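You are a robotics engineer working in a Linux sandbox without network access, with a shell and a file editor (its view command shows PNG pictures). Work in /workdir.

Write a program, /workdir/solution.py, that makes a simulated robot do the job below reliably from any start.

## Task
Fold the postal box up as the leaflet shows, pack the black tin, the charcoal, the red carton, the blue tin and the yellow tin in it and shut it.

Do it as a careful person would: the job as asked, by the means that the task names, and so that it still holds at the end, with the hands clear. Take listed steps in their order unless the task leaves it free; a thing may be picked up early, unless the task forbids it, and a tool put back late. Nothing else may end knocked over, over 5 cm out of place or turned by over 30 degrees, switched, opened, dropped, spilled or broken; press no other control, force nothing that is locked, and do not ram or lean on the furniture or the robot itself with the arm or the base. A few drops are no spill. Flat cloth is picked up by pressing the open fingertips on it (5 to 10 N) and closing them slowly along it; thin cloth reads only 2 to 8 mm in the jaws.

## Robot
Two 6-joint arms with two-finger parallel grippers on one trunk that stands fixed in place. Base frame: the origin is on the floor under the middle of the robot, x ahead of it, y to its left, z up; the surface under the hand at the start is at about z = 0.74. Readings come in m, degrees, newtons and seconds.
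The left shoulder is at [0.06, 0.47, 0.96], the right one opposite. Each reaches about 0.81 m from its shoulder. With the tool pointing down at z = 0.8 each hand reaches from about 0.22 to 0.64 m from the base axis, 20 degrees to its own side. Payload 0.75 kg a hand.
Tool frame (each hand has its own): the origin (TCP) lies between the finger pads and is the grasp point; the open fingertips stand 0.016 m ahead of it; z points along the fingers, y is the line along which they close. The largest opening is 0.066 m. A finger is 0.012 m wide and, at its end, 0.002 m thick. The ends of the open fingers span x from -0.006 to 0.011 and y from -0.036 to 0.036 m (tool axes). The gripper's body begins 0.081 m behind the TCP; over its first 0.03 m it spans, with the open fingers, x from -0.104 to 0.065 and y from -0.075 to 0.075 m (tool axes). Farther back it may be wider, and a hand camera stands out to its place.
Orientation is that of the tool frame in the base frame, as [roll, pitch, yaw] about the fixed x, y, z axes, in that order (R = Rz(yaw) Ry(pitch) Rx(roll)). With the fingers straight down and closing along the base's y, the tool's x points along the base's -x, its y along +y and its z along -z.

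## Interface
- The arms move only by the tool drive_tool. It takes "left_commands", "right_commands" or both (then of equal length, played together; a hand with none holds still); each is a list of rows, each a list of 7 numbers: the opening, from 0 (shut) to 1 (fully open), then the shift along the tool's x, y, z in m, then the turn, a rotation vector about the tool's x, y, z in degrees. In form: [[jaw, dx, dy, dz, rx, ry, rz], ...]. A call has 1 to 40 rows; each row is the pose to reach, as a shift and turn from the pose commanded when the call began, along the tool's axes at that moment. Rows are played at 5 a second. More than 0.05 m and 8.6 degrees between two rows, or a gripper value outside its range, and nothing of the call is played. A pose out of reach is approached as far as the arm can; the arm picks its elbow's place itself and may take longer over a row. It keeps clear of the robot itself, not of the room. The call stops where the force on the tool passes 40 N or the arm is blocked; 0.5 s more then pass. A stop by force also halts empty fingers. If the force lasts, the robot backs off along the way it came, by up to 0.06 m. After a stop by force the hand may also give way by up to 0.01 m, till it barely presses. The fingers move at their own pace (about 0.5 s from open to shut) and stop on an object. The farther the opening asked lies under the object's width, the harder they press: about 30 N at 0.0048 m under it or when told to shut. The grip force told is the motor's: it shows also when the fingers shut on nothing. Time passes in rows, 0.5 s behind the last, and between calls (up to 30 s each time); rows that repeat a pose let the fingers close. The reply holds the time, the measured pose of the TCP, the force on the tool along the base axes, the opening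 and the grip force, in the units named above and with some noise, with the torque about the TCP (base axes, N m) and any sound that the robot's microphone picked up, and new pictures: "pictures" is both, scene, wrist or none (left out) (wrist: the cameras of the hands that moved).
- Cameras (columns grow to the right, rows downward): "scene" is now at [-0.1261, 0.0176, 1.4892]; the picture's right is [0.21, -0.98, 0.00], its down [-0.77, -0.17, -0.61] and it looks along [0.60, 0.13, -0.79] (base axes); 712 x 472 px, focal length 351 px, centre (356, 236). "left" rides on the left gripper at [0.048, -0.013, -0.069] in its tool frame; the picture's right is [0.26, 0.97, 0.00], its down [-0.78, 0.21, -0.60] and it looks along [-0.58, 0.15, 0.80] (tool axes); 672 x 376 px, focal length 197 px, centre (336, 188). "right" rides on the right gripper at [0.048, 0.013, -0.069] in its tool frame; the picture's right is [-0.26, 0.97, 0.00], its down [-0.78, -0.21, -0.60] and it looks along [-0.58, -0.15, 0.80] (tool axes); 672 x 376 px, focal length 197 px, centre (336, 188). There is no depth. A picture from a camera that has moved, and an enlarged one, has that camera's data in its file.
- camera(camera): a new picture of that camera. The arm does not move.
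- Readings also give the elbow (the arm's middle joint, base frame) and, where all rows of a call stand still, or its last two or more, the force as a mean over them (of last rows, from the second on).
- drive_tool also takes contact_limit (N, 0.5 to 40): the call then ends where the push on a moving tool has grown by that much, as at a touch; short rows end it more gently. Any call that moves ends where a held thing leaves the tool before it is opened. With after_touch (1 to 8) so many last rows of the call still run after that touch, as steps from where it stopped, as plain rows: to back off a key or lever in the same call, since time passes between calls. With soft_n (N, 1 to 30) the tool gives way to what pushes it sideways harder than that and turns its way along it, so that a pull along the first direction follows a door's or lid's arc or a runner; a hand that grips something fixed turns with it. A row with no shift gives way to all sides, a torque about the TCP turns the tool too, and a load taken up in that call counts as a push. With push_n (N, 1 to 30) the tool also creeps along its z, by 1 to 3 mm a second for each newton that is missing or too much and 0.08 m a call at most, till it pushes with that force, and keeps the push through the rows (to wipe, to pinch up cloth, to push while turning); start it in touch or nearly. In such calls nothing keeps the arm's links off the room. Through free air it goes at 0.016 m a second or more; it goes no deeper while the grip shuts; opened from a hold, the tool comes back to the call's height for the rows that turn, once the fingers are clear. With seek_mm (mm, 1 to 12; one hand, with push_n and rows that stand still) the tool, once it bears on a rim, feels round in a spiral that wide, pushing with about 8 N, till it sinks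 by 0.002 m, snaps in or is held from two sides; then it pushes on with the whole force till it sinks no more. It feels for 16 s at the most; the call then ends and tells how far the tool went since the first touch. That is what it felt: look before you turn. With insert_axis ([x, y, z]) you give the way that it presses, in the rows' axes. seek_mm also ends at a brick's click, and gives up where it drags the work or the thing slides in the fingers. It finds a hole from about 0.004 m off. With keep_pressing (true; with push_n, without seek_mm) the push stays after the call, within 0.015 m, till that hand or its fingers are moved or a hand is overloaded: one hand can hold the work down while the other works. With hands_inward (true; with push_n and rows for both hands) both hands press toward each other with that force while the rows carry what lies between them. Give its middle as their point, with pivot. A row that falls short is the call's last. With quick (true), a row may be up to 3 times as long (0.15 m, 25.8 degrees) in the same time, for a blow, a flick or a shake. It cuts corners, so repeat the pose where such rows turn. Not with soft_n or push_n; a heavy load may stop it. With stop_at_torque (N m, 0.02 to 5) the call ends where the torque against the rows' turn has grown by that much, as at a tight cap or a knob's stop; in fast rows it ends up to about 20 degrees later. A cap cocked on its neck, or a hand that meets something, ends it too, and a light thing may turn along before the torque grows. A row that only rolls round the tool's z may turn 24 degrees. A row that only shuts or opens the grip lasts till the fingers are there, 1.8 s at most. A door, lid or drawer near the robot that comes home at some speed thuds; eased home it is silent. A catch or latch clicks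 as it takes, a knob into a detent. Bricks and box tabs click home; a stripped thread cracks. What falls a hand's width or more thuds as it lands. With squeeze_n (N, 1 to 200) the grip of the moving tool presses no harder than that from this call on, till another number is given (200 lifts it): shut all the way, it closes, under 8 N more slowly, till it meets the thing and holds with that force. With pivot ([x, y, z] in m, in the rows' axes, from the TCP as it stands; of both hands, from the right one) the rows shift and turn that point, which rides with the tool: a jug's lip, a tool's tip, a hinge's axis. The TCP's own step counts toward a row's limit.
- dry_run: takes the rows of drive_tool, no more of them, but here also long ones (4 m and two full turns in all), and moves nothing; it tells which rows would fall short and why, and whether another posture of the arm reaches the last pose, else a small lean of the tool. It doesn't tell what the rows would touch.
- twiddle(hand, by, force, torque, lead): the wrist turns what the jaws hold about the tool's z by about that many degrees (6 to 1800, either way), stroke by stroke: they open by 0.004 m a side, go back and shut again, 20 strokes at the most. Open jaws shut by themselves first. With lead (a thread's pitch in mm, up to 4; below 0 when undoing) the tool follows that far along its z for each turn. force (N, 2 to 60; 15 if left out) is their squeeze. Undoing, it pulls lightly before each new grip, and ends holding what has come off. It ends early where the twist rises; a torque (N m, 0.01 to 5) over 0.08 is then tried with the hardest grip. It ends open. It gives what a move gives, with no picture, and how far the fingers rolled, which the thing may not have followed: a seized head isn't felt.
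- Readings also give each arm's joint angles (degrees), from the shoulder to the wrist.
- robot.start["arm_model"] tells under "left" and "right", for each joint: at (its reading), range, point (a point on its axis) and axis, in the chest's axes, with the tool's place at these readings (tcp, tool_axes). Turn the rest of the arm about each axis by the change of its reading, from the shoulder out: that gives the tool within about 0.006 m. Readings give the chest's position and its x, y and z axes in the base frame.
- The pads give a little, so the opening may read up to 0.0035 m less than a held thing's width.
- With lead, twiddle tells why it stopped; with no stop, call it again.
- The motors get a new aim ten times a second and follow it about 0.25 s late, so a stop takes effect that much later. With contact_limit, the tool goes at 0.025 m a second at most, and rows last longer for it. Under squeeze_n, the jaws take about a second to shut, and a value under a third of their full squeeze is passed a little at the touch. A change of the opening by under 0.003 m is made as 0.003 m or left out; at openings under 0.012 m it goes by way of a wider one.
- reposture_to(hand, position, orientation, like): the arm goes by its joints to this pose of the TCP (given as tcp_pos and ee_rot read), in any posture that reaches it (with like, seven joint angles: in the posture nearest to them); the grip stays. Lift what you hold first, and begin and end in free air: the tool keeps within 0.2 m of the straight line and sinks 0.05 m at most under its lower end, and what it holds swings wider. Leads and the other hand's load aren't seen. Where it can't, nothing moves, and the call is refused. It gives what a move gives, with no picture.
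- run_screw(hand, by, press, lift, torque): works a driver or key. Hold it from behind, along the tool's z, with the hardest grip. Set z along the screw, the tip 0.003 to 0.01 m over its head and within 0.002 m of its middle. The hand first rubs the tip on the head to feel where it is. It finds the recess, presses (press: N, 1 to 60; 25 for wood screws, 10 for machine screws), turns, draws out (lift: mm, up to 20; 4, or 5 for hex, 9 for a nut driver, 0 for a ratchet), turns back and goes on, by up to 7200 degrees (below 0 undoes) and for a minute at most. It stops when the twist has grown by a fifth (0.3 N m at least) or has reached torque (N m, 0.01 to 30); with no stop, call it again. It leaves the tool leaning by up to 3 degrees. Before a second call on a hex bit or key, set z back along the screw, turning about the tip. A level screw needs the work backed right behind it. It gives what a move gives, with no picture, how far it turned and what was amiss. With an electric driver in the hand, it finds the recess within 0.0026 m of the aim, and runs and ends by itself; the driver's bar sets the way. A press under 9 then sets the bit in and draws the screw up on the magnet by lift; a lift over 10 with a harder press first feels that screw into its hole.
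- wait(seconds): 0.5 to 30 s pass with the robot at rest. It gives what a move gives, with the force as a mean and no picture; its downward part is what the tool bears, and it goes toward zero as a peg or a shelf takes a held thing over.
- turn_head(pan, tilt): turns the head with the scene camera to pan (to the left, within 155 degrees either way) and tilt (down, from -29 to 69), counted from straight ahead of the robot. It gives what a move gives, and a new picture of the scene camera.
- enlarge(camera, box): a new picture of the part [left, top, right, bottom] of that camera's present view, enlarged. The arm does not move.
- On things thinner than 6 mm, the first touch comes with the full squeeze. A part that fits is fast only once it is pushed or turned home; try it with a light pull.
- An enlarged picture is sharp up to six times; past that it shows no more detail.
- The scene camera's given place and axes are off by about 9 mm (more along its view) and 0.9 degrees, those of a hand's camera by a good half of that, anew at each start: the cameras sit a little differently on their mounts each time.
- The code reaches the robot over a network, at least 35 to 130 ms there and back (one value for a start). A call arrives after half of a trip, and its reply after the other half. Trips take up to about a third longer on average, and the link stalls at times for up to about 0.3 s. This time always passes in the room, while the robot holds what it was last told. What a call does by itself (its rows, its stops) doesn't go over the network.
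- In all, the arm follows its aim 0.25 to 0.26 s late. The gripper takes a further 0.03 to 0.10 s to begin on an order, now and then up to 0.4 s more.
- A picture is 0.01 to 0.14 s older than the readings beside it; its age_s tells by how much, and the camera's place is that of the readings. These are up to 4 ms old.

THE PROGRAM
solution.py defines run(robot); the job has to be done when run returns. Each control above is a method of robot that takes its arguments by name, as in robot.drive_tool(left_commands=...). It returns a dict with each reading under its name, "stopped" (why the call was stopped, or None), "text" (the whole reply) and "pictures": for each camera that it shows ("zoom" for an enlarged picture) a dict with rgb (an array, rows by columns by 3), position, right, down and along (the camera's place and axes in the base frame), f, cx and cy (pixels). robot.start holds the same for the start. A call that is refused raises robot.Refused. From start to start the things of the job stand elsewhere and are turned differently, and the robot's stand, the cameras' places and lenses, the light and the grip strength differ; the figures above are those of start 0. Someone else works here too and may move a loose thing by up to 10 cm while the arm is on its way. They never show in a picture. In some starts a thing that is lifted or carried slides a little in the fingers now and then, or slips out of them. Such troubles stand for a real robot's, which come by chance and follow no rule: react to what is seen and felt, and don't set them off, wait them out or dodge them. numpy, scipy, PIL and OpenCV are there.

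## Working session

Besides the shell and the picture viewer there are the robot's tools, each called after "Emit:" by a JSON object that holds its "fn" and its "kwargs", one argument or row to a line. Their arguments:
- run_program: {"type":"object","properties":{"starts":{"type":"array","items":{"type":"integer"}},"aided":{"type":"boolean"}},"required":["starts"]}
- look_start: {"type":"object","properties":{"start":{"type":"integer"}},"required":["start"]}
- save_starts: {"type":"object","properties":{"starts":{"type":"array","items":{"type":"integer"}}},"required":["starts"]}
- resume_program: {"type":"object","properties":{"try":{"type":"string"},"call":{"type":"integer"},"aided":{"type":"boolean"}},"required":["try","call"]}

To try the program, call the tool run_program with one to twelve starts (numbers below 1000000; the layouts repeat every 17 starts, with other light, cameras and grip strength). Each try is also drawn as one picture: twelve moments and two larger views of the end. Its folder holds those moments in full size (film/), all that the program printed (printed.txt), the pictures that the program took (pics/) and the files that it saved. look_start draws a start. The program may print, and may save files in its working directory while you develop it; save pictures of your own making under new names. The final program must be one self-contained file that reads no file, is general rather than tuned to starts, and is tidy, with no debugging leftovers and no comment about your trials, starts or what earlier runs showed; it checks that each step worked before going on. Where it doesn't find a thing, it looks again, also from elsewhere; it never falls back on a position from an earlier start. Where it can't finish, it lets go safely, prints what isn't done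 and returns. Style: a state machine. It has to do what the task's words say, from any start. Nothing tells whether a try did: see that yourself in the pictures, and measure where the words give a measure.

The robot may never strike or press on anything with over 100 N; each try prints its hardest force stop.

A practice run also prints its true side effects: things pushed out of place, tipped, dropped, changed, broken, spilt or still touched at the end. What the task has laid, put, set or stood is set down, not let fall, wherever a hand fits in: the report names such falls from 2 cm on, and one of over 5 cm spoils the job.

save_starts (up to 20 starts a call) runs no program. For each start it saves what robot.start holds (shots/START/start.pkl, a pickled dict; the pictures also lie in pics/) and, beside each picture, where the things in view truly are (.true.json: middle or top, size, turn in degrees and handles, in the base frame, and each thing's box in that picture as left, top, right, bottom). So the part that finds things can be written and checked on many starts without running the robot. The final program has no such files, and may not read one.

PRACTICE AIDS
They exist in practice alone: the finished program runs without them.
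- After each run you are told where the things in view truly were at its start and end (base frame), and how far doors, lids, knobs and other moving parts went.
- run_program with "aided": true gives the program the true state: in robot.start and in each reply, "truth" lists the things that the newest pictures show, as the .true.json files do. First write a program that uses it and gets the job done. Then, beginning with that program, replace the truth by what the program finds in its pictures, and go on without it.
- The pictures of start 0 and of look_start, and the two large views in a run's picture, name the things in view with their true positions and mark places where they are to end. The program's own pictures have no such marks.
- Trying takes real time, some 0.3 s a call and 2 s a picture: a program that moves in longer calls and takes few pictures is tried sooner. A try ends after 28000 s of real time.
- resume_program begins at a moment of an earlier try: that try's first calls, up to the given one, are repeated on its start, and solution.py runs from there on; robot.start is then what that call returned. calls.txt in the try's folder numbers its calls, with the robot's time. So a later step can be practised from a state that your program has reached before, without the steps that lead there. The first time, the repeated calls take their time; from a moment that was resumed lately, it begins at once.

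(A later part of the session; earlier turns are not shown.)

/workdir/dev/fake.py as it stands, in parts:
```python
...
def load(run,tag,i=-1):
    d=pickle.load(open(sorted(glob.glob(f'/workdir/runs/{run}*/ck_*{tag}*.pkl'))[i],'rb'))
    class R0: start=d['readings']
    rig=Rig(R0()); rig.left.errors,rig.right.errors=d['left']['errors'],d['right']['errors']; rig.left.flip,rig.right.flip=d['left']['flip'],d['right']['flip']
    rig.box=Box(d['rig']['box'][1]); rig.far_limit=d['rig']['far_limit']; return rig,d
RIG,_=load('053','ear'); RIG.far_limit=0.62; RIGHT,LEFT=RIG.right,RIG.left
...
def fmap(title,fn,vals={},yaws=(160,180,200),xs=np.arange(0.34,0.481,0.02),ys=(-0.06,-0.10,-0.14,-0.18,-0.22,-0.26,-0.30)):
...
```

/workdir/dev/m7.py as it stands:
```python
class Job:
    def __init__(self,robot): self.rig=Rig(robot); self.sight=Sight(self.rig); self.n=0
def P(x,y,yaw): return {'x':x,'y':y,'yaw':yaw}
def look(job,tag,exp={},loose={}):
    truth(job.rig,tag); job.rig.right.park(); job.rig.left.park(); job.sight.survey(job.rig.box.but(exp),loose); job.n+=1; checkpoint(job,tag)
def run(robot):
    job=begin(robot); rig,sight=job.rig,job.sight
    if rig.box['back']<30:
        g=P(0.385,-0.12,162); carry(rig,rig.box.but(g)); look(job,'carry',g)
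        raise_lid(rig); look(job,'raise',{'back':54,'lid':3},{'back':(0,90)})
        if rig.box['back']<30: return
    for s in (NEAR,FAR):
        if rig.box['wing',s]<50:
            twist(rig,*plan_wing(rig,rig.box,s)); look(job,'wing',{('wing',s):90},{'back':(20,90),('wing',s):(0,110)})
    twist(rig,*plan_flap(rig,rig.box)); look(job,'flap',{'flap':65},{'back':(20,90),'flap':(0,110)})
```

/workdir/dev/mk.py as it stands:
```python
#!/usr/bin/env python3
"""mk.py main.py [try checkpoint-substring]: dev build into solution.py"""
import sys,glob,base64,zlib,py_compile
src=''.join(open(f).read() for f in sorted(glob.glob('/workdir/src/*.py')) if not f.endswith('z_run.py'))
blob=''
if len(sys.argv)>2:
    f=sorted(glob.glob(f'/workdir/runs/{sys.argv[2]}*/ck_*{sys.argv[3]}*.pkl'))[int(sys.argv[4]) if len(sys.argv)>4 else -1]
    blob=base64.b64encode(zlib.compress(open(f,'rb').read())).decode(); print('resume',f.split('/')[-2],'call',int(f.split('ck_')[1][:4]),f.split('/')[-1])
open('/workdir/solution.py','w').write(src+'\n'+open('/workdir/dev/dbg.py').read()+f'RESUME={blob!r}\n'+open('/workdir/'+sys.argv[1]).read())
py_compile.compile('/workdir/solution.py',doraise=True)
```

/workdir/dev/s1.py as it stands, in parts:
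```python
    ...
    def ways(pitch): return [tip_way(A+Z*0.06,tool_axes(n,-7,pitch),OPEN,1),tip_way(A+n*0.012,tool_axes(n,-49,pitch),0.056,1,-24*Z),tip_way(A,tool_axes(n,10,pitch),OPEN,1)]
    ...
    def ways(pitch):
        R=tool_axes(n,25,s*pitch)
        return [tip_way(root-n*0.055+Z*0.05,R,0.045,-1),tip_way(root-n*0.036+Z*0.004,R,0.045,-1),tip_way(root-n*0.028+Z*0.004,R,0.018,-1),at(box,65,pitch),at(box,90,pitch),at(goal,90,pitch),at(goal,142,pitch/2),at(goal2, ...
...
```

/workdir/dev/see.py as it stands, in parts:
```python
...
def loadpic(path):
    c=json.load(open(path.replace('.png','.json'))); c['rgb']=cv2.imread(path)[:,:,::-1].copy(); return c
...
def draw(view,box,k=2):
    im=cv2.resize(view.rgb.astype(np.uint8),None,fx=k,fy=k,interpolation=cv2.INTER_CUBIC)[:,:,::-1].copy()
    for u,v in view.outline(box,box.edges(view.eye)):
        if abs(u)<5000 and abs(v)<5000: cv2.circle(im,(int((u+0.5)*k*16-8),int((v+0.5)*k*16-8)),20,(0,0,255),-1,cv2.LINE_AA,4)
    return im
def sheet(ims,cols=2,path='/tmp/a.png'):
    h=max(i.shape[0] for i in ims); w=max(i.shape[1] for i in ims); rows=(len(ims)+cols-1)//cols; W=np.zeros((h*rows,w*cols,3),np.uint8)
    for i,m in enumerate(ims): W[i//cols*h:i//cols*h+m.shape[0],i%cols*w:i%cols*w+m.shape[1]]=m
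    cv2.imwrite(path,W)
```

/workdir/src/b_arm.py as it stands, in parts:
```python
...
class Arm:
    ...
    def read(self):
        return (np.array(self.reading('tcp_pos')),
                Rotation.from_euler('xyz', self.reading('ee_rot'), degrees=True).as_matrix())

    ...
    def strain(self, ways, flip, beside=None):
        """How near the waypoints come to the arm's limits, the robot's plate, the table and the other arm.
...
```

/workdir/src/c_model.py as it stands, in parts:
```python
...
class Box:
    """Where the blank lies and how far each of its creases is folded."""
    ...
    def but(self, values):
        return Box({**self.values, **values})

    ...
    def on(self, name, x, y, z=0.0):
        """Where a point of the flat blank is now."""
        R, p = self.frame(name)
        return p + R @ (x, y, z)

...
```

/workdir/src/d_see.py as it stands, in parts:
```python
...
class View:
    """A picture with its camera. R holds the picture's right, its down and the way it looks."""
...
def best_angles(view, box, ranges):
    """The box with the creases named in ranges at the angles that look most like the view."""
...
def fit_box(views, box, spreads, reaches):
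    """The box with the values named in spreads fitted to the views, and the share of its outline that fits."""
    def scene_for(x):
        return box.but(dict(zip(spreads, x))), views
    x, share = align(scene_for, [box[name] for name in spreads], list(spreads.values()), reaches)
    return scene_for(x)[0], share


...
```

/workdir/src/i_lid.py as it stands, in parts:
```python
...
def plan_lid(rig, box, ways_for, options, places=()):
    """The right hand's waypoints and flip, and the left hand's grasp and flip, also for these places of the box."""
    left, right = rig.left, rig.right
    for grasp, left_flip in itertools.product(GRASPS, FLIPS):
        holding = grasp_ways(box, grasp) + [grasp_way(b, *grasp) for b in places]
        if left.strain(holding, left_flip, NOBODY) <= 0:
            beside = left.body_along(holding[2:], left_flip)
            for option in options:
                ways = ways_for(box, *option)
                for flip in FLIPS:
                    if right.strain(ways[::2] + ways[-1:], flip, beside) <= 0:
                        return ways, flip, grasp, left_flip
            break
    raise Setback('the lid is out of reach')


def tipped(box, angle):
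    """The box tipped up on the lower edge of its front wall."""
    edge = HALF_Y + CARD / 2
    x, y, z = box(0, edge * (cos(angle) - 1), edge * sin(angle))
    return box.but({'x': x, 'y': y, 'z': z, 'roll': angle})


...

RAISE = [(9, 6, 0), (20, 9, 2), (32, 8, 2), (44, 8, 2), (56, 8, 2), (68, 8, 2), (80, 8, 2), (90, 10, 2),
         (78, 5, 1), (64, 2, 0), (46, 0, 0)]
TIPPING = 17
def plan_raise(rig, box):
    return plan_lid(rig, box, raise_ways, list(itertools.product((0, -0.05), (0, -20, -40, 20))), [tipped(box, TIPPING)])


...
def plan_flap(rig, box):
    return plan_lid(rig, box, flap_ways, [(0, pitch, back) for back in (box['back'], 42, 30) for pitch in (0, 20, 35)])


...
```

Emit:
{"fn": "resume_program", "kwargs": {
  "try": "062_start3",
  "call": 359,
  "aided": true
}}

```text
start 3: the program crashed; ended at 605 s after 32 calls; force stops 0; side effects: none; picture: runs/063_start3/film.png
truly, at the start (base frame, m): postal box middle [0.441, -0.193, 0.742], turned -150.0 degrees; black tin middle [0.546, 0.134, 0.758], turned -84.0 degrees; postal box inside top [0.442, -0.195, 0.743], turned -150.0 degrees; charcoal middle [0.471, 0.135, 0.758], turned -91.0 degrees; red carton middle [0.406, 0.135, 0.757], turned -98.0 degrees; blue tin middle [0.342, 0.172, 0.758], turned -91.0 degrees; yellow tin middle [0.311, 0.103, 0.758], turned -91.0 degrees; postal box right front ear middle [0.283, -0.162, 0.742], turned to -0.0 degrees (shut 90.0, open 0.0); postal box front wall middle [0.387, -0.102, 0.742], turned to -0.0 degrees (shut 90.0, open 0.0); postal box wall top middle [0.373, -0.079, 0.742], turned to 0.0 degrees (shut 90.0, open 0.0); postal box inner wall middle [0.36, -0.055, 0.742], turned to 0.0 degrees (shut 90.0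, open 0.0); order board middle [0.426, 0.135, 0.744], turned -91.0 degrees; postal box right side middle [0.337, -0.255, 0.742], turned to -0.0 degrees (shut 90.0, open 0.0); postal box left front ear middle [0.49, -0.04, 0.742], turned to -0.0 degrees (shut 90.0, open 0.0); top rail middle [0.35, 0.35, 0.746], turned -90.0 degrees; picture ledge middle [0.505, 0.272, 0.748], turned 0.0 degrees
truly, at the end (base frame, m): postal box middle [0.386, -0.116, 0.741], turned 161.0 degrees; black tin middle [0.546, 0.134, 0.758], turned -84.0 degrees; postal box inside top [0.386, -0.118, 0.743], turned 161.0 degrees; charcoal middle [0.471, 0.135, 0.758], turned -91.0 degrees; red carton middle [0.406, 0.135, 0.757], turned -98.0 degrees; blue tin middle [0.342, 0.172, 0.758], turned -91.0 degrees; yellow tin middle [0.311, 0.103, 0.758], turned -91.0 degrees; ledge peg middle [0.333, 0.49, 0.747], turned -90.0 degrees; wing nut middle [0.335, 0.542, 0.749], turned -90.0 degrees; postal box lid flap middle [0.307, -0.352, 0.884], turned to 18.7 degrees (shut 90.0, open 0.0); top rail middle [0.35, 0.35, 0.746], turned -90.0 degrees; wing nut middle [0.335, 0.608, 0.749], turned -90.0 degrees; folded yellow painting shirt middle [0.46, -0.625, 0.771], turned -89.0 degrees; folded yellow painting shirt middle [0.47, -0.62, 0.75], turned -91.0 degrees; easel foot middle [0.5, 0.42, 0.766], turned -90.0 degrees; ledge peg middle [0.333, 0.66, 0.747], turned -90.0 degrees
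truly, parts that move: postal box right front ear turns from 90 (shut) to 0 (open) degrees: -0 at the start, -0 to 89.6 on the way, 89.6 at the end; postal box front wall turns from 90 (shut) to 0 (open) degrees: -0 at the start, -0 to 90.4 on the way, 89.4 at the end; postal box wall top turns from 90 (shut) to 0 (open) degrees: 0 at the start, 0 to 90.1 on the way, 87.4 at the end; postal box inner wall turns from 90 (shut) to 0 (open) degrees: 0 at the start, 0 to 110.1 on the way, 91.7 at the end; postal box right side turns from 90 (shut) to 0 (open) degrees: -0 at the start, -0 to 89.2 on the way, 89.2 at the end; postal box left front ear turns from 90 (shut) to 0 (open) degrees: -0 at the start, -0 to -0 on the way, -0 at the end; postal box right back ear turns from 90 (shut) to 0 (open) degrees: 83.7 at the start, 83.5 to 84.9 on the way, 84.7 at the end; postal box back wall turns from 90 (shut) to 0 (open) degrees: 0.4 at the start, -1.3 to 85.4 on the way, 37.5 at the end
   [367] TRUE carry [0.385, -0.118, 0.741] 162 tilt 0 sideN=89.2 earNb=83.6 top=90.1 inner=89.0 front=89.4 earFb=82.9 sideF=89.2
[371] survey t=568.5 true [0.385, -0.118] 162, est [ 0.383 -0.119] 162.5
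   under r err [ 3.5 -2.2  2. ] [-0.6 -0.9 -0.3] F [5.0, -3.1, -4.0] w 0.0659 0.2
   [378] TRUE  [0.387, -0.111, 0.762] 161 tilt 14 front=89.5 inner=93.0 flap=17.0 top=87.6 sideN=89.2 sideF=89.2
   lowered l err [-0.3  3.6 -2.1] [0.3 0.4 0.1] F [-7.1, 13.1, 15.5] w 0.0083 32.9
   [380] TRUE  [0.385, -0.112, 0.742] 162 tilt 0 inner=92.3 front=90.4 top=88.3 flap=17.0 lid=6.3 sideN=89.2 sideF=89.2
   up r err [ 0.5  1.2 -0.8] [ 0.   0.2 -0.2] F [-5.3, -4.1, 1.2] w 0.0659 0.0
   [383] TRUE  [0.385, -0.112, 0.742] 162 tilt 0 inner=91.8 front=90.1 top=88.8 flap=18.7 sideN=89.2 lid=11.5 sideF=89.2 back=85.4
   [388] TRUE raise [0.386, -0.116, 0.741] 161 tilt 0 top=87.4 flap=18.7 inner=91.7 front=89.4 sideN=89.2 sideF=89.2 lid=1.6 earNb=84.7
[391] survey t=605.3 true [0.386, -0.116] 161, est [ 0.384 -0.118] 161.7, front=/90, back=/37, lid=/3, flap=18.7/0
Traceback (most recent call last):
  File "solution.py", line 1596, in run
    twist(rig,*plan_wing(rig,rig.box,s)); look(job,'wing',{('wing',s):90},{'back':(20,90),('wing',s):(0,110)})
               ~~~~~~~~~^^^^^^^^^^^^^^^
  File "solution.py", line 1494, in plan_wing
    return plan_lid(rig, box, wing_ways, [(s, pitch, back) for pitch in (30, 22) for back in (box['back'], 68, 40)])
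  File "solution.py", line 1417, in plan_lid
    raise Setback('the lid is out of reach')
<run_path>.Setback: the lid is out of reach
```

View /workdir/runs/063_start3/film.png

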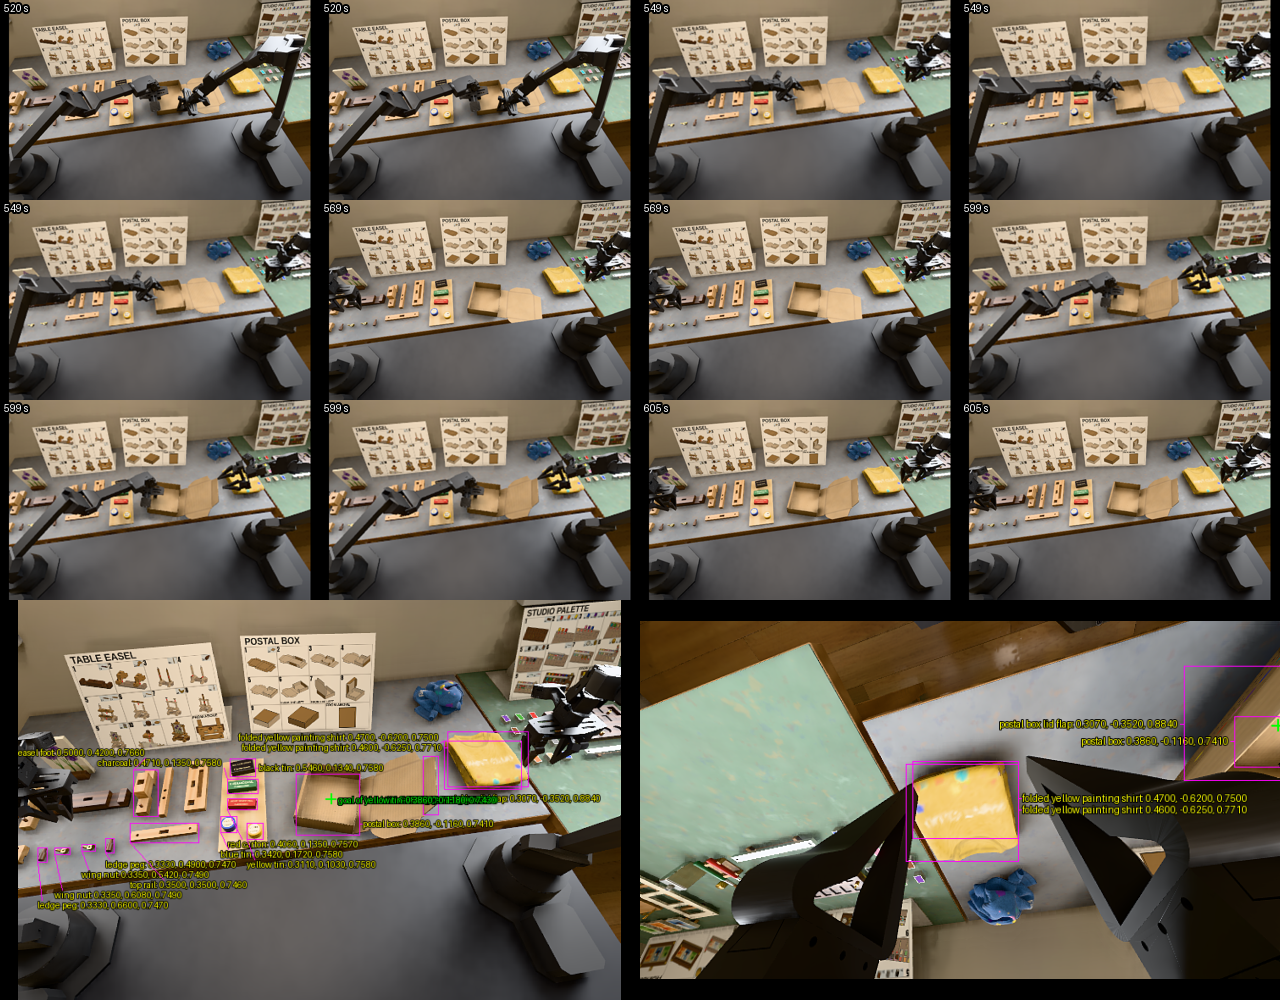

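```bash
cd /workdir; ls runs/063_start3/pics | tail -12; grep -l "flap" runs/05*/printed.txt runs/06*/printed.txt; grep -h -o "flap=[-0-9.]*" runs/05*/printed.txt runs/06[0-2]*/printed.txt | sort | uniq -c; cat dev/mont.py; cat dev/see.py
```

```text
434_zoom.json
434_zoom.png
441_zoom.json
441_zoom.png
443_zoom.json
443_zoom.png
446_zoom.json
446_zoom.png
452_zoom.json
452_zoom.png
455_zoom.json
455_zoom.png
runs/063_start3/printed.txt
import sys
from PIL import Image
fs=sys.argv[1:]
cols=2
if fs[0].isdigit(): cols=int(fs.pop(0))
ims=[Image.open(f).convert('RGB') for f in fs]
w=712 if cols<=2 else 1424//cols
ims=[m.resize((w,int(m.height*w/m.width)),Image.LANCZOS) if m.width>w else m for m in ims]
h=max(m.height for m in ims); rows=(len(ims)+cols-1)//cols
W=Image.new('RGB',(w*min(cols,len(ims)),h*rows))
for i,m in enumerate(ims): W.paste(m,((i%cols)*w,(i//cols)*h))
W.save('/tmp/a.png')
for f in ('a_geom','b_arm','c_model','d_see','e_sight'): exec(open(f'/workdir/src/{f}.py').read())
import pickle,json,copy,time
np.set_printoptions(precision=3, suppress=True, linewidth=200)
def loadpic(path):
    c=json.load(open(path.replace('.png','.json'))); c['rgb']=cv2.imread(path)[:,:,::-1].copy(); return c
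def moved(view,x):
    v=copy.copy(view); v.R=from_rotvec(x[:3])@view.R; v.eye=view.eye+x[3:6]; return v
def draw(view,box,k=2):
    im=cv2.resize(view.rgb.astype(np.uint8),None,fx=k,fy=k,interpolation=cv2.INTER_CUBIC)[:,:,::-1].copy()
    for u,v in view.outline(box,box.edges(view.eye)):
        if abs(u)<5000 and abs(v)<5000: cv2.circle(im,(int((u+0.5)*k*16-8),int((v+0.5)*k*16-8)),20,(0,0,255),-1,cv2.LINE_AA,4)
    return im
def sheet(ims,cols=2,path='/tmp/a.png'):
    h=max(i.shape[0] for i in ims); w=max(i.shape[1] for i in ims); rows=(len(ims)+cols-1)//cols; W=np.zeros((h*rows,w*cols,3),np.uint8)
    for i,m in enumerate(ims): W[i//cols*h:i//cols*h+m.shape[0],i%cols*w:i%cols*w+m.shape[1]]=m
    cv2.imwrite(path,W)
```

```bash
cd /workdir/runs/063_start3/pics; ls | head -8; python3 ../../../dev/mont.py 2 434_zoom.png 441_zoom.png 446_zoom.png 455_zoom.png
```

```text
422_zoom.json
422_zoom.png
430_zoom.json
430_zoom.png
432_zoom.json
432_zoom.png
433_scene.json
433_scene.png
```

View /tmp/a.png

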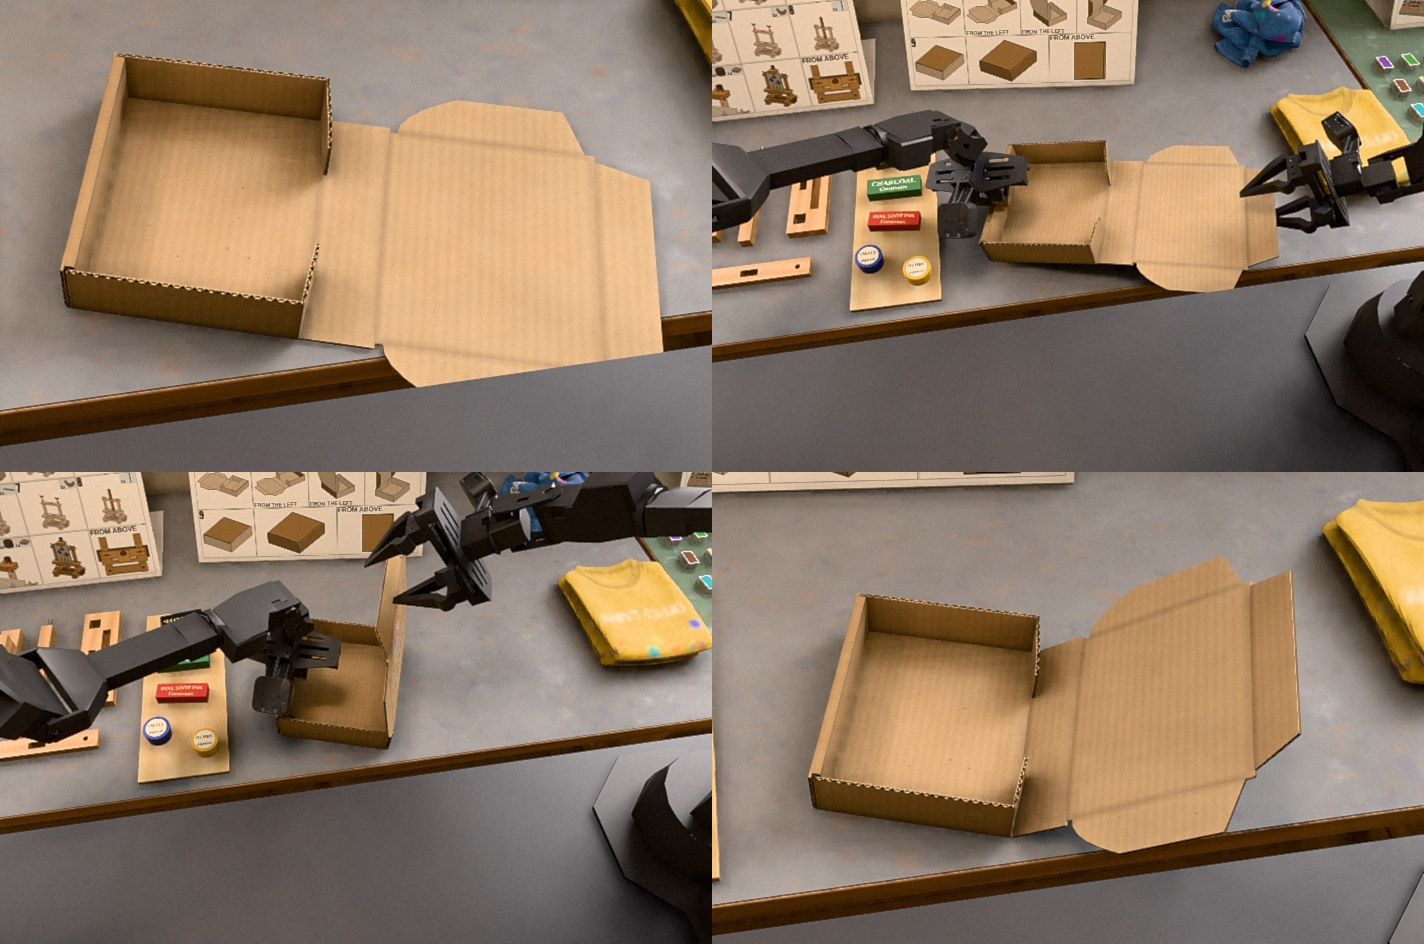

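```bash
cd /workdir
cat > dev/f1.py <<'E'
exec(open('/workdir/dev/fake.py').read())
TRAY={**EARS,'front':90,'top':90,'inner':90}; LID={**TRAY,'back':48,'lid':20}
Ys=(-0.06,-0.10,-0.14,-0.18); Xs=np.arange(0.32,0.461,0.02); YW=(150,165,180,200)
def which(box,fn,opts):
    for k,o in enumerate(opts):
        try: plan_lid(RIG,box,fn,[o]); return '0123456789abcdef'[k]
        except Setback: pass
    return '.'
def wo(s): return [(s,p,b) for p in (30,22,15) for b in (48,66,80)]
fmap('near wing',lambda b: which(b,wing_ways,wo(1)),LID,ys=Ys,xs=Xs,yaws=YW)
fmap('far wing',lambda b: which(b,wing_ways,wo(-1)),LID,ys=Ys,xs=Xs,yaws=YW)
fmap('flap',lambda b: which(b,flap_ways,[(0.04,p,k) for k in (48,36,24) for p in (35,50,62)]),LID,ys=Ys,xs=Xs,yaws=YW)
E
time python3 dev/f1.py
```

```text
near wing  x= [0.32 0.34 0.36 0.38 0.4  0.42 0.44 0.46] (150, 165, 180, 200)
  y=-0.06 00000000   00000000   00000000   00000000
  y=-0.10 00000000   00000000   00000000   00000000
  y=-0.14 00000000   00000000   00000000   000.....
  y=-0.18 0000000.   000000..   000.....   ........
  24 ms each
far wing  x= [0.32 0.34 0.36 0.38 0.4  0.42 0.44 0.46] (150, 165, 180, 200)
  y=-0.06 00000003   00036...   36......   ........
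  y=-0.10 00000003   00036...   36......   ........
  y=-0.14 00000003   00036...   36......   ........
  y=-0.18 0000000.   00036...   36......   ........
  44 ms each
flap  x= [0.32 0.34 0.36 0.38 0.4  0.42 0.44 0.46] (150, 165, 180, 200)
  y=-0.06 .....222   ..111111   61111111   21111111
  y=-0.10 ..422222   ..111111   61111111   01111211
  y=-0.14 ..421122   ..111122   61111222   011.....
  y=-0.18 ..42222.   ..4222..   612.....   ........
  43 ms each
real	0m14.627s
user	0m14.727s
sys	0m0.040s
```

```bash
cd /workdir; cat > dev/f1.py <<'E'
exec(open('/workdir/dev/fake.py').read())
TRAY={**EARS,'front':90,'top':90,'inner':90}
Ys=(-0.06,-0.12,-0.16); Xs=np.arange(0.32,0.461,0.02); YW=(150,165,180,200)
def which(box,fn,opts):
    for k,o in enumerate(opts):
        try: plan_lid(RIG,box,fn,[o]); return '0123456789abcdef'[k]
        except Setback: pass
    return '.'
for b0,l0 in ((40,4),(47,11)):
    LID={**TRAY,'back':b0,'lid':l0}
    def wo(s): return [(s,p,b) for p in (30,22,15) for b in (b0,66,80)]
    fmap('near wing',lambda b: which(b,wing_ways,wo(1)),LID,ys=Ys,xs=Xs,yaws=YW)
    fmap('far wing',lambda b: which(b,wing_ways,wo(-1)),LID,ys=Ys,xs=Xs,yaws=YW)
    fmap('flap',lambda b: which(b,flap_ways,[(0.04,p,k) for k in (b0,b0-12) for p in (0,20,35,50,62)]),LID,ys=Ys,xs=Xs,yaws=YW)
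E
time python3 dev/f1.py
```

```text
near wing  x= [0.32 0.34 0.36 0.38 0.4  0.42 0.44 0.46] (150, 165, 180, 200)
  y=-0.06 00000000   00000000   63300000   00000000
  y=-0.12 00000000   00..6330   63300000   000000..
  y=-0.16 00000000   ....6633   633000..   ........
  28 ms each
far wing  x= [0.32 0.34 0.36 0.38 0.4  0.42 0.44 0.46] (150, 165, 180, 200)
  y=-0.06 00000000   00000336   0036....   ........
  y=-0.12 00000000   00000036   0036....   ........
  y=-0.16 00000000   00000036   0036....   ........
  36 ms each
flap  x= [0.32 0.34 0.36 0.38 0.4  0.42 0.44 0.46] (150, 165, 180, 200)
  y=-0.06 .2222222   .2222222   22222222   22222222
  y=-0.12 .2222223   .5552222   22222222   222222..
  y=-0.16 .222.222   .5555222   223222..   ........
  41 ms each
near wing  x= [0.32 0.34 0.36 0.38 0.4  0.42 0.44 0.46] (150, 165, 180, 200)
  y=-0.06 00000000   00000000   00000000   00000000
  y=-0.12 00000000   00000000   00000333   000000..
  y=-0.16 00000000   00000000   000000..   ........
  21 ms each
far wing  x= [0.32 0.34 0.36 0.38 0.4  0.42 0.44 0.46] (150, 165, 180, 200)
  y=-0.06 00000000   000036..   36......   ........
  y=-0.12 00000000   000036..   36......   ........
  y=-0.16 00000000   000036..   36......   ........
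  42 ms each
flap  x= [0.32 0.34 0.36 0.38 0.4  0.42 0.44 0.46] (150, 165, 180, 200)
  y=-0.06 .7744444   .7333333   73333333   33333333
  y=-0.12 .7333333   ..333333   73333444   233333..
  y=-0.16 .7333333   ..333333   733333..   ........
  53 ms each
real	0m21.492s
user	0m21.594s
sys	0m0.044s
```

```bash
cd /workdir; python3 - <<'E'
s=open('src/i_lid.py').read()
s=s.replace("""RAISE = [(9, 6, 0), (20, 9, 2), (32, 8, 2), (44, 8, 2), (56, 8, 2), (68, 8, 2), (80, 8, 2), (90, 10, 2),
         (78, 5, 1), (64, 2, 0), (46, 0, 0)]""","""RAISE = [(9, 6, 0), (20, 9, 2), (34, 8, 2), (48, 8, 2), (62, 8, 2), (76, 8, 2), (90, 14, 2), (90, 32, 2),
         (78, 22, 1), (62, 15, 0), (42, 8, 0)]""")
s=s.replace("list(itertools.product((0, -0.05), (0, -20, -40, 20)))","list(itertools.product((-0.04, 0), (0, -20, 20, -40)))")
s=s.replace("right.strain(ways[::2] + ways[-1:], flip, beside)","right.strain(ways[1::2] + ways[:1] + ways[-1:], flip, beside)")
s=s.replace("right.strain(ways[1::2] + ways[:1] + ways[-1:], flip, beside)","right.strain([ways[0], *ways[1::2], ways[-1]], flip, beside)")
s=s.replace("[(s, pitch, back) for pitch in (30, 22) for back in (box['back'], 68, 40)]","[(s, pitch, back) for pitch in (30, 22, 15) for back in (box['back'], 66)]")
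s=s.replace("[(0, pitch, back) for back in (box['back'], 42, 30) for pitch in (0, 20, 35)]","[(0.04, pitch, box['back'] - less) for less in (0, 12) for pitch in (35, 50, 62)]")
open('src/i_lid.py','w').write(s)
s=open('dev/m7.py').read()
s=s.replace("g=P(0.385,-0.12,162)","g=P(0.37,-0.12,162)").replace("{'back':54,'lid':3},{'back':(0,90)}","{'back':47,'lid':11,'flap':18},{'back':(0,90),'lid':(0,40)}")
open('dev/m7.py','w').write(s)
E
cat > dev/f1.py <<'E'
exec(open('/workdir/dev/fake.py').read())
TRAY={**EARS,'front':90,'top':90,'inner':90}
Ys=(-0.06,-0.12,-0.16); Xs=np.arange(0.32,0.461,0.02); YW=(150,165,180,200)
fmap('raise',lambda b: plan_raise(RIG,b) and '#',TRAY,ys=Ys,xs=Xs,yaws=YW)
E
python3 dev/f1.py; python3 dev/mk.py dev/m7.py 062 home
```

```text
raise  x= [0.32 0.34 0.36 0.38 0.4  0.42 0.44 0.46] (150, 165, 180, 200)
  y=-0.06 .....###   ########   ########   ##......
  y=-0.12 ..######   ########   ########   ####.#..
  y=-0.16 ..######   ########   ######..   ........
  13 ms each
resume 062_start3 call 359 ck_0359_home.pkl
```

Emit:
{"fn": "resume_program", "kwargs": {
  "try": "062_start3",
  "call": 359,
  "aided": true
}}

```text
start 3: the program crashed; ended at 609 s after 34 calls; force stops 0; side effects: none; picture: runs/064_start3/film.png
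truly, at the start (base frame, m): postal box middle [0.441, -0.193, 0.742], turned -150.0 degrees; black tin middle [0.546, 0.134, 0.758], turned -84.0 degrees; postal box inside top [0.442, -0.195, 0.743], turned -150.0 degrees; charcoal middle [0.471, 0.135, 0.758], turned -91.0 degrees; red carton middle [0.406, 0.135, 0.757], turned -98.0 degrees; blue tin middle [0.342, 0.172, 0.758], turned -91.0 degrees; yellow tin middle [0.311, 0.103, 0.758], turned -91.0 degrees; postal box right front ear middle [0.283, -0.162, 0.742], turned to -0.0 degrees (shut 90.0, open 0.0); postal box front wall middle [0.387, -0.102, 0.742], turned to -0.0 degrees (shut 90.0, open 0.0); postal box wall top middle [0.373, -0.079, 0.742], turned to 0.0 degrees (shut 90.0, open 0.0); postal box inner wall middle [0.36, -0.055, 0.742], turned to 0.0 degrees (shut 90.0, open 0.0); order board middle [0.426, 0.135, 0.744], turned -91.0 degrees; postal box right side middle [0.337, -0.255, 0.742], turned to -0.0 degrees (shut 90.0, open 0.0); postal box left front ear middle [0.49, -0.04, 0.742], turned to -0.0 degrees (shut 90.0, open 0.0); top rail middle [0.35, 0.35, 0.746], turned -90.0 degrees; picture ledge middle [0.505, 0.272, 0.748], turned 0.0 degrees
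truly, at the end (base frame, m): postal box middle [0.369, -0.115, 0.741], turned 161.0 degrees; black tin middle [0.546, 0.134, 0.758], turned -84.0 degrees; postal box inside top [0.369, -0.116, 0.743], turned 161.0 degrees; charcoal middle [0.471, 0.135, 0.758], turned -91.0 degrees; red carton middle [0.406, 0.135, 0.757], turned -98.0 degrees; blue tin middle [0.342, 0.172, 0.758], turned -91.0 degrees; yellow tin middle [0.311, 0.103, 0.758], turned -91.0 degrees; ledge peg middle [0.333, 0.49, 0.747], turned -90.0 degrees; wing nut middle [0.335, 0.542, 0.749], turned -90.0 degrees; top rail middle [0.35, 0.35, 0.746], turned -90.0 degrees; wing nut middle [0.335, 0.608, 0.749], turned -90.0 degrees; folded yellow painting shirt middle [0.46, -0.625, 0.771], turned -89.0 degrees; postal box lid flap middle [0.272, -0.401, 0.742], turned to 0.2 degrees (shut 90.0, open 0.0); folded yellow painting shirt middle [0.47, -0.62, 0.75], turned -91.0 degrees; easel foot middle [0.5, 0.42, 0.766], turned -90.0 degrees; ledge peg middle [0.333, 0.66, 0.747], turned -90.0 degrees
truly, parts that move: postal box right front ear turns from 90 (shut) to 0 (open) degrees: -0 at the start, -0 to 89.6 on the way, 89.6 at the end; postal box front wall turns from 90 (shut) to 0 (open) degrees: -0 at the start, -0 to 90.3 on the way, 89.4 at the end; postal box wall top turns from 90 (shut) to 0 (open) degrees: 0 at the start, 0 to 90.1 on the way, 87 at the end; postal box inner wall turns from 90 (shut) to 0 (open) degrees: 0 at the start, 0 to 92.8 on the way, 92.1 at the end; postal box right side turns from 90 (shut) to 0 (open) degrees: -0 at the start, -0 to 89.2 on the way, 89.2 at the end; postal box left front ear turns from 90 (shut) to 0 (open) degrees: -0 at the start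, -0 to -0 on the way, -0 at the end; postal box lid flap turns from 90 (shut) to 0 (open) degrees: 0.2 at the start, 0.2 to 0.2 on the way, 0.2 at the end; postal box right back ear turns from 90 (shut) to 0 (open) degrees: 83.6 at the start, 83.5 to 83.6 on the way, 83.5 at the end
   [367] TRUE carry [0.37, -0.118, 0.742] 162 tilt 0 sideN=89.2 earNb=83.6 top=90.1 inner=89.0 front=89.4 earFb=82.9 sideF=89.2
[371] survey t=568.6 true [0.37, -0.118] 162, est [ 0.369 -0.12 ] 162.0
   under r err [ 1.9 -1.6  0.2] [-0.6 -0.  -0.1] F [4.9, -3.4, -7.9] w 0.0659 0.0
   [378] TRUE  [0.369, -0.112, 0.762] 161 tilt 15 front=89.5 inner=92.8 top=87.8 lid=-8.6 sideN=89.2 sideF=89.2
   lowered l err [ 0.6  3.8 -0.8] [0.3 0.3 0.3] F [-5.9, 12.5, 15.9] w 0.0083 32.3
   [380] TRUE  [0.37, -0.112, 0.741] 162 tilt 0 inner=92.5 front=90.3 top=88.1 sideN=89.2 sideF=89.2 earNb=83.5
   up r err [-0.4  0.6 -2.5] [-0.1  0.3 -0.2] F [-5.3, -3.9, 1.4] w 0.0659 0.1
   [383] TRUE  [0.37, -0.112, 0.741] 162 tilt 0 inner=92.4 front=90.2 top=88.2 sideN=89.2 sideF=89.2 earNb=83.5 earFb=82.8
   [388] TRUE raise [0.369, -0.115, 0.741] 161 tilt 0 top=87.0 inner=92.1 front=89.4 sideN=89.2 sideF=89.2 earNb=83.5 earFb=82.8
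Traceback (most recent call last):
  File "solution.py", line 1592, in run
    raise_lid(rig); look(job,'raise',{'back':47,'lid':11,'flap':18},{'back':(0,90),'lid':(0,40)})
                    ~~~~^^^^^^^^^^^^^^^^^^^^^^^^^^^^^^^^^^^^^^^^^^^^^^^^^^^^^^^^^^^^^^^^^^^^^^^^^
  File "solution.py", line 1587, in look
    truth(job.rig,tag); job.rig.right.park(); job.rig.left.park(); job.sight.survey(job.rig.box.but(exp),loose); job.n+=1; checkpoint(job,tag)
                                                                   ~~~~~~~~~~~~~~~~^^^^^^^^^^^^^^^^^^^^^^^^^^^^
  File "solution.py", line 1549, in survey
    b=_survey(self,box,loose); told(self.rig,'survey',b); return b
  File "solution.py", line 891, in survey
    raise Setback('lost sight of the box')
<run_path>.Setback: lost sight of the box
```

```bash
cd /workdir/runs/064_start3/pics; ls *.png | tr '\n' ' '; python3 ../../../dev/mont.py 2 434_zoom.png 441_zoom.png
```

```text
423_zoom.png 431_zoom.png 433_zoom.png 434_scene.png 435_zoom.png 442_zoom.png 444_zoom.png 447_zoom.png 453_zoom.png 456_zoom.png 457_scene.png 458_zoom.png Traceback (most recent call last):
  File "/workdir/runs/064_start3/pics/../../../dev/mont.py", line 6, in <module>
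    ims=[Image.open(f).convert('RGB') for f in fs]
         ~~~~~~~~~~^^^
    fp = builtins.open(filename, "rb")
FileNotFoundError: [Errno 2] No such file or directory: '434_zoom.png'
```

View /tmp/a.png

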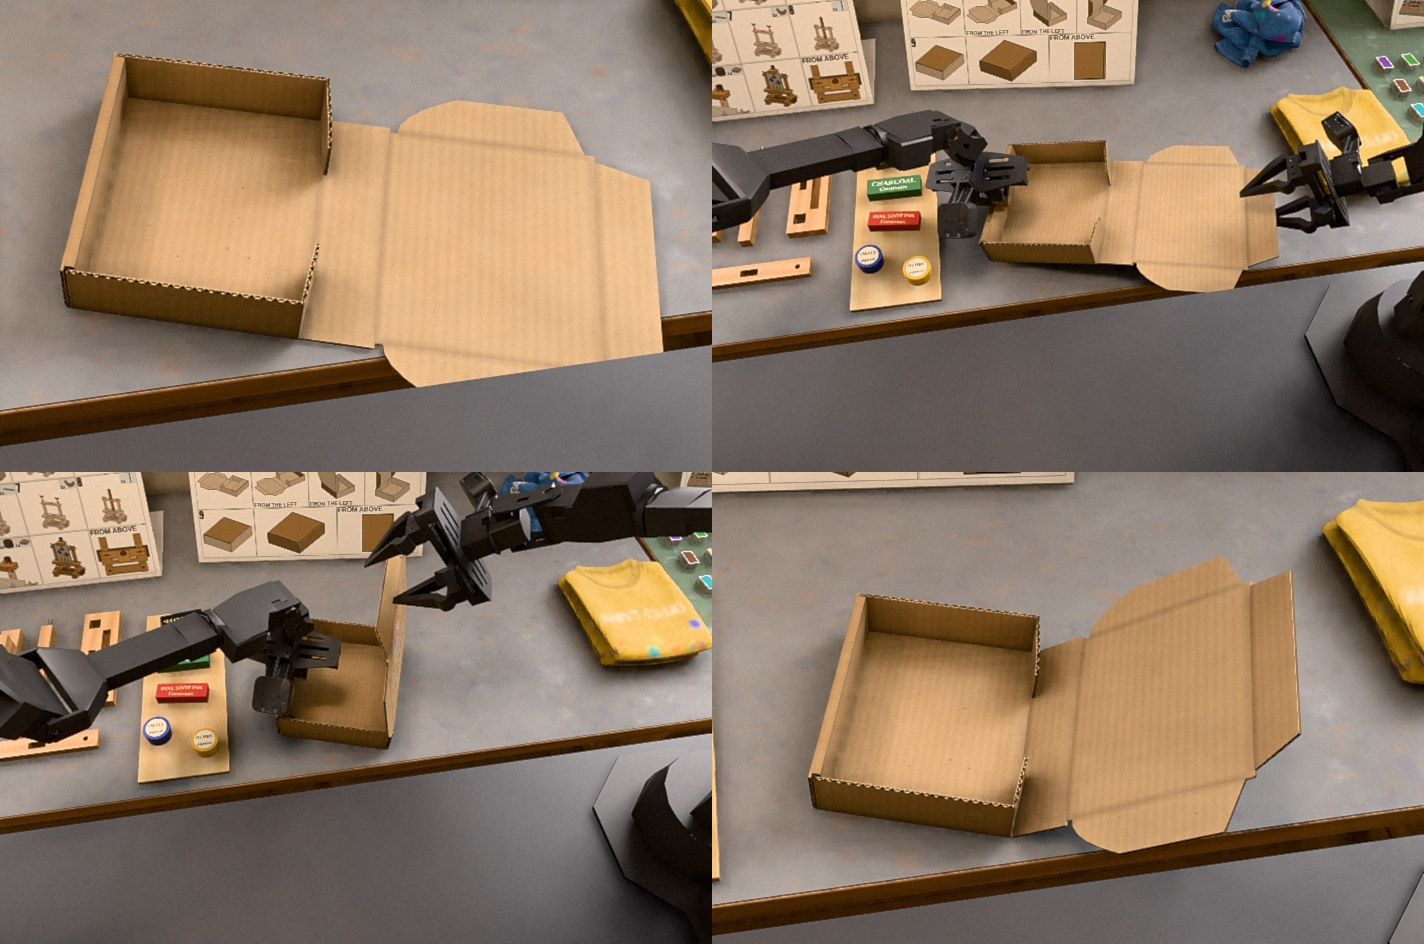

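```bash
cd /workdir; python3 - <<'E'
import cv2,numpy as np
a=cv2.imread('runs/064_start3/pics/442_zoom.png')[80:380,230:712]; b=cv2.imread('runs/063_start3/pics/441_zoom.png')[80:380,230:712]
cv2.imwrite('/tmp/a.png',cv2.resize(np.hstack([a,b]),None,fx=1.45,fy=1.45,interpolation=cv2.INTER_CUBIC))
E
python3 - <<'E'
import json,glob
for f in ('/workdir/runs/064_start3/pics/442_zoom','/workdir/runs/063_start3/pics/441_zoom'):
    print(glob.glob(f+'*'))
E
```

```text
['/workdir/runs/064_start3/pics/442_zoom.png', '/workdir/runs/064_start3/pics/442_zoom.json']
['/workdir/runs/063_start3/pics/441_zoom.png', '/workdir/runs/063_start3/pics/441_zoom.json']
```

View /tmp/a.png

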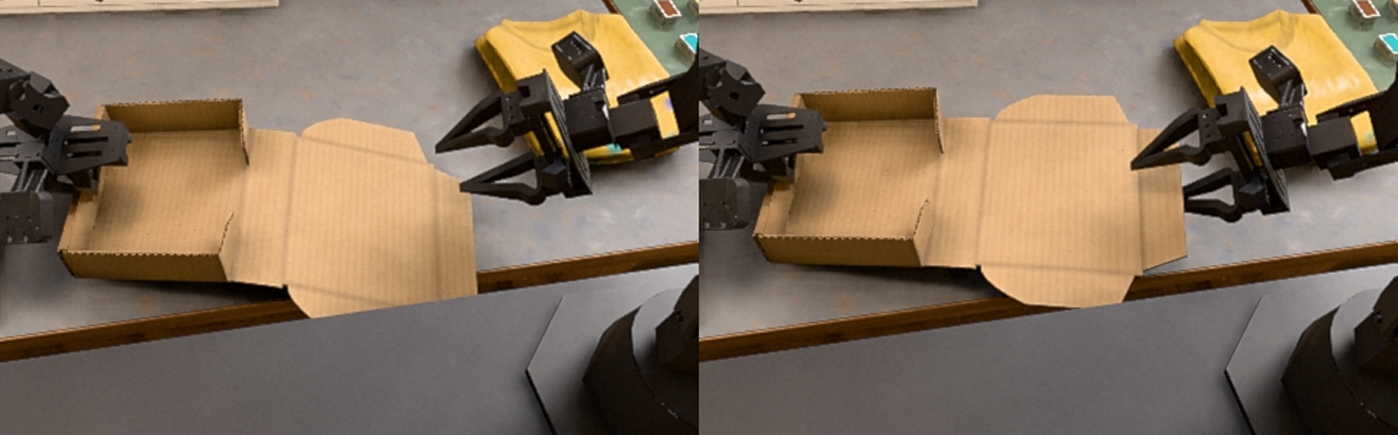

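```bash
cd /workdir; cat > /tmp/t.py <<'E'
exec(open('dev/see.py').read()); exec(open('src/f_sides.py').read()); exec(open('src/h_front.py').read()); exec(open('src/i_lid.py').read())
import glob
ims=[]
for run,pic,xy in (('064','442',(0.368,-0.114)),('063','441',(0.385,-0.113))):
    d=pickle.load(open(glob.glob(f'runs/{run}*/ck_*carry*')[0],'rb'))
    v=View(loadpic(f'runs/{run}_start3/pics/{pic}_zoom.png'),*d['pose'])
    b=Box(d['rig']['box'][1]).but({'x':xy[0],'y':xy[1],'yaw':161.5}); b=tipped(b,15)
    b,_=fit_box([v],b,{'x':0.005,'y':0.005,'yaw':2,'roll':2,'z':0.003,'pitch':2},(4,3,2))
    b=best_angles(v,b,{'back':(-20,5),'lid':(-20,10)})
    b,s=fit_box([v],b,{'back':3,'lid':3,'flap':8,('wing',1):8,('wing',-1):5,'roll':1,'z':0.002,'pitch':2},(5,4,3,2,2))
    print({k:round(b[k],3) for k in ('roll','pitch','z','back','lid','flap',('wing',1),('wing',-1))},b.on('flap',0,0.32),b.on(('wing',1),0.131,0.259))
    ims.append(draw(v,b,2)[160:760,460:1300])
sheet(ims)
E
python3 /tmp/t.py
```

```text
{'roll': np.float64(14.617), 'pitch': np.float64(-2.305), 'z': np.float64(0.762), 'back': np.float64(-5.121), 'lid': np.float64(-16.448), 'flap': np.float64(-3.769), ('wing', 1): np.float64(0.69), ('wing', -1): np.float64(0.112)} [ 0.266 -0.41   0.766] [ 0.162 -0.311  0.781]
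{'roll': np.float64(13.806), 'pitch': np.float64(-1.618), 'z': np.float64(0.76), 'back': np.float64(4.713), 'lid': np.float64(-8.256), 'flap': np.float64(2.444), ('wing', 1): np.float64(-0.936), ('wing', -1): np.float64(-1.866)} [ 0.283 -0.404  0.831] [ 0.179 -0.303  0.822]
```

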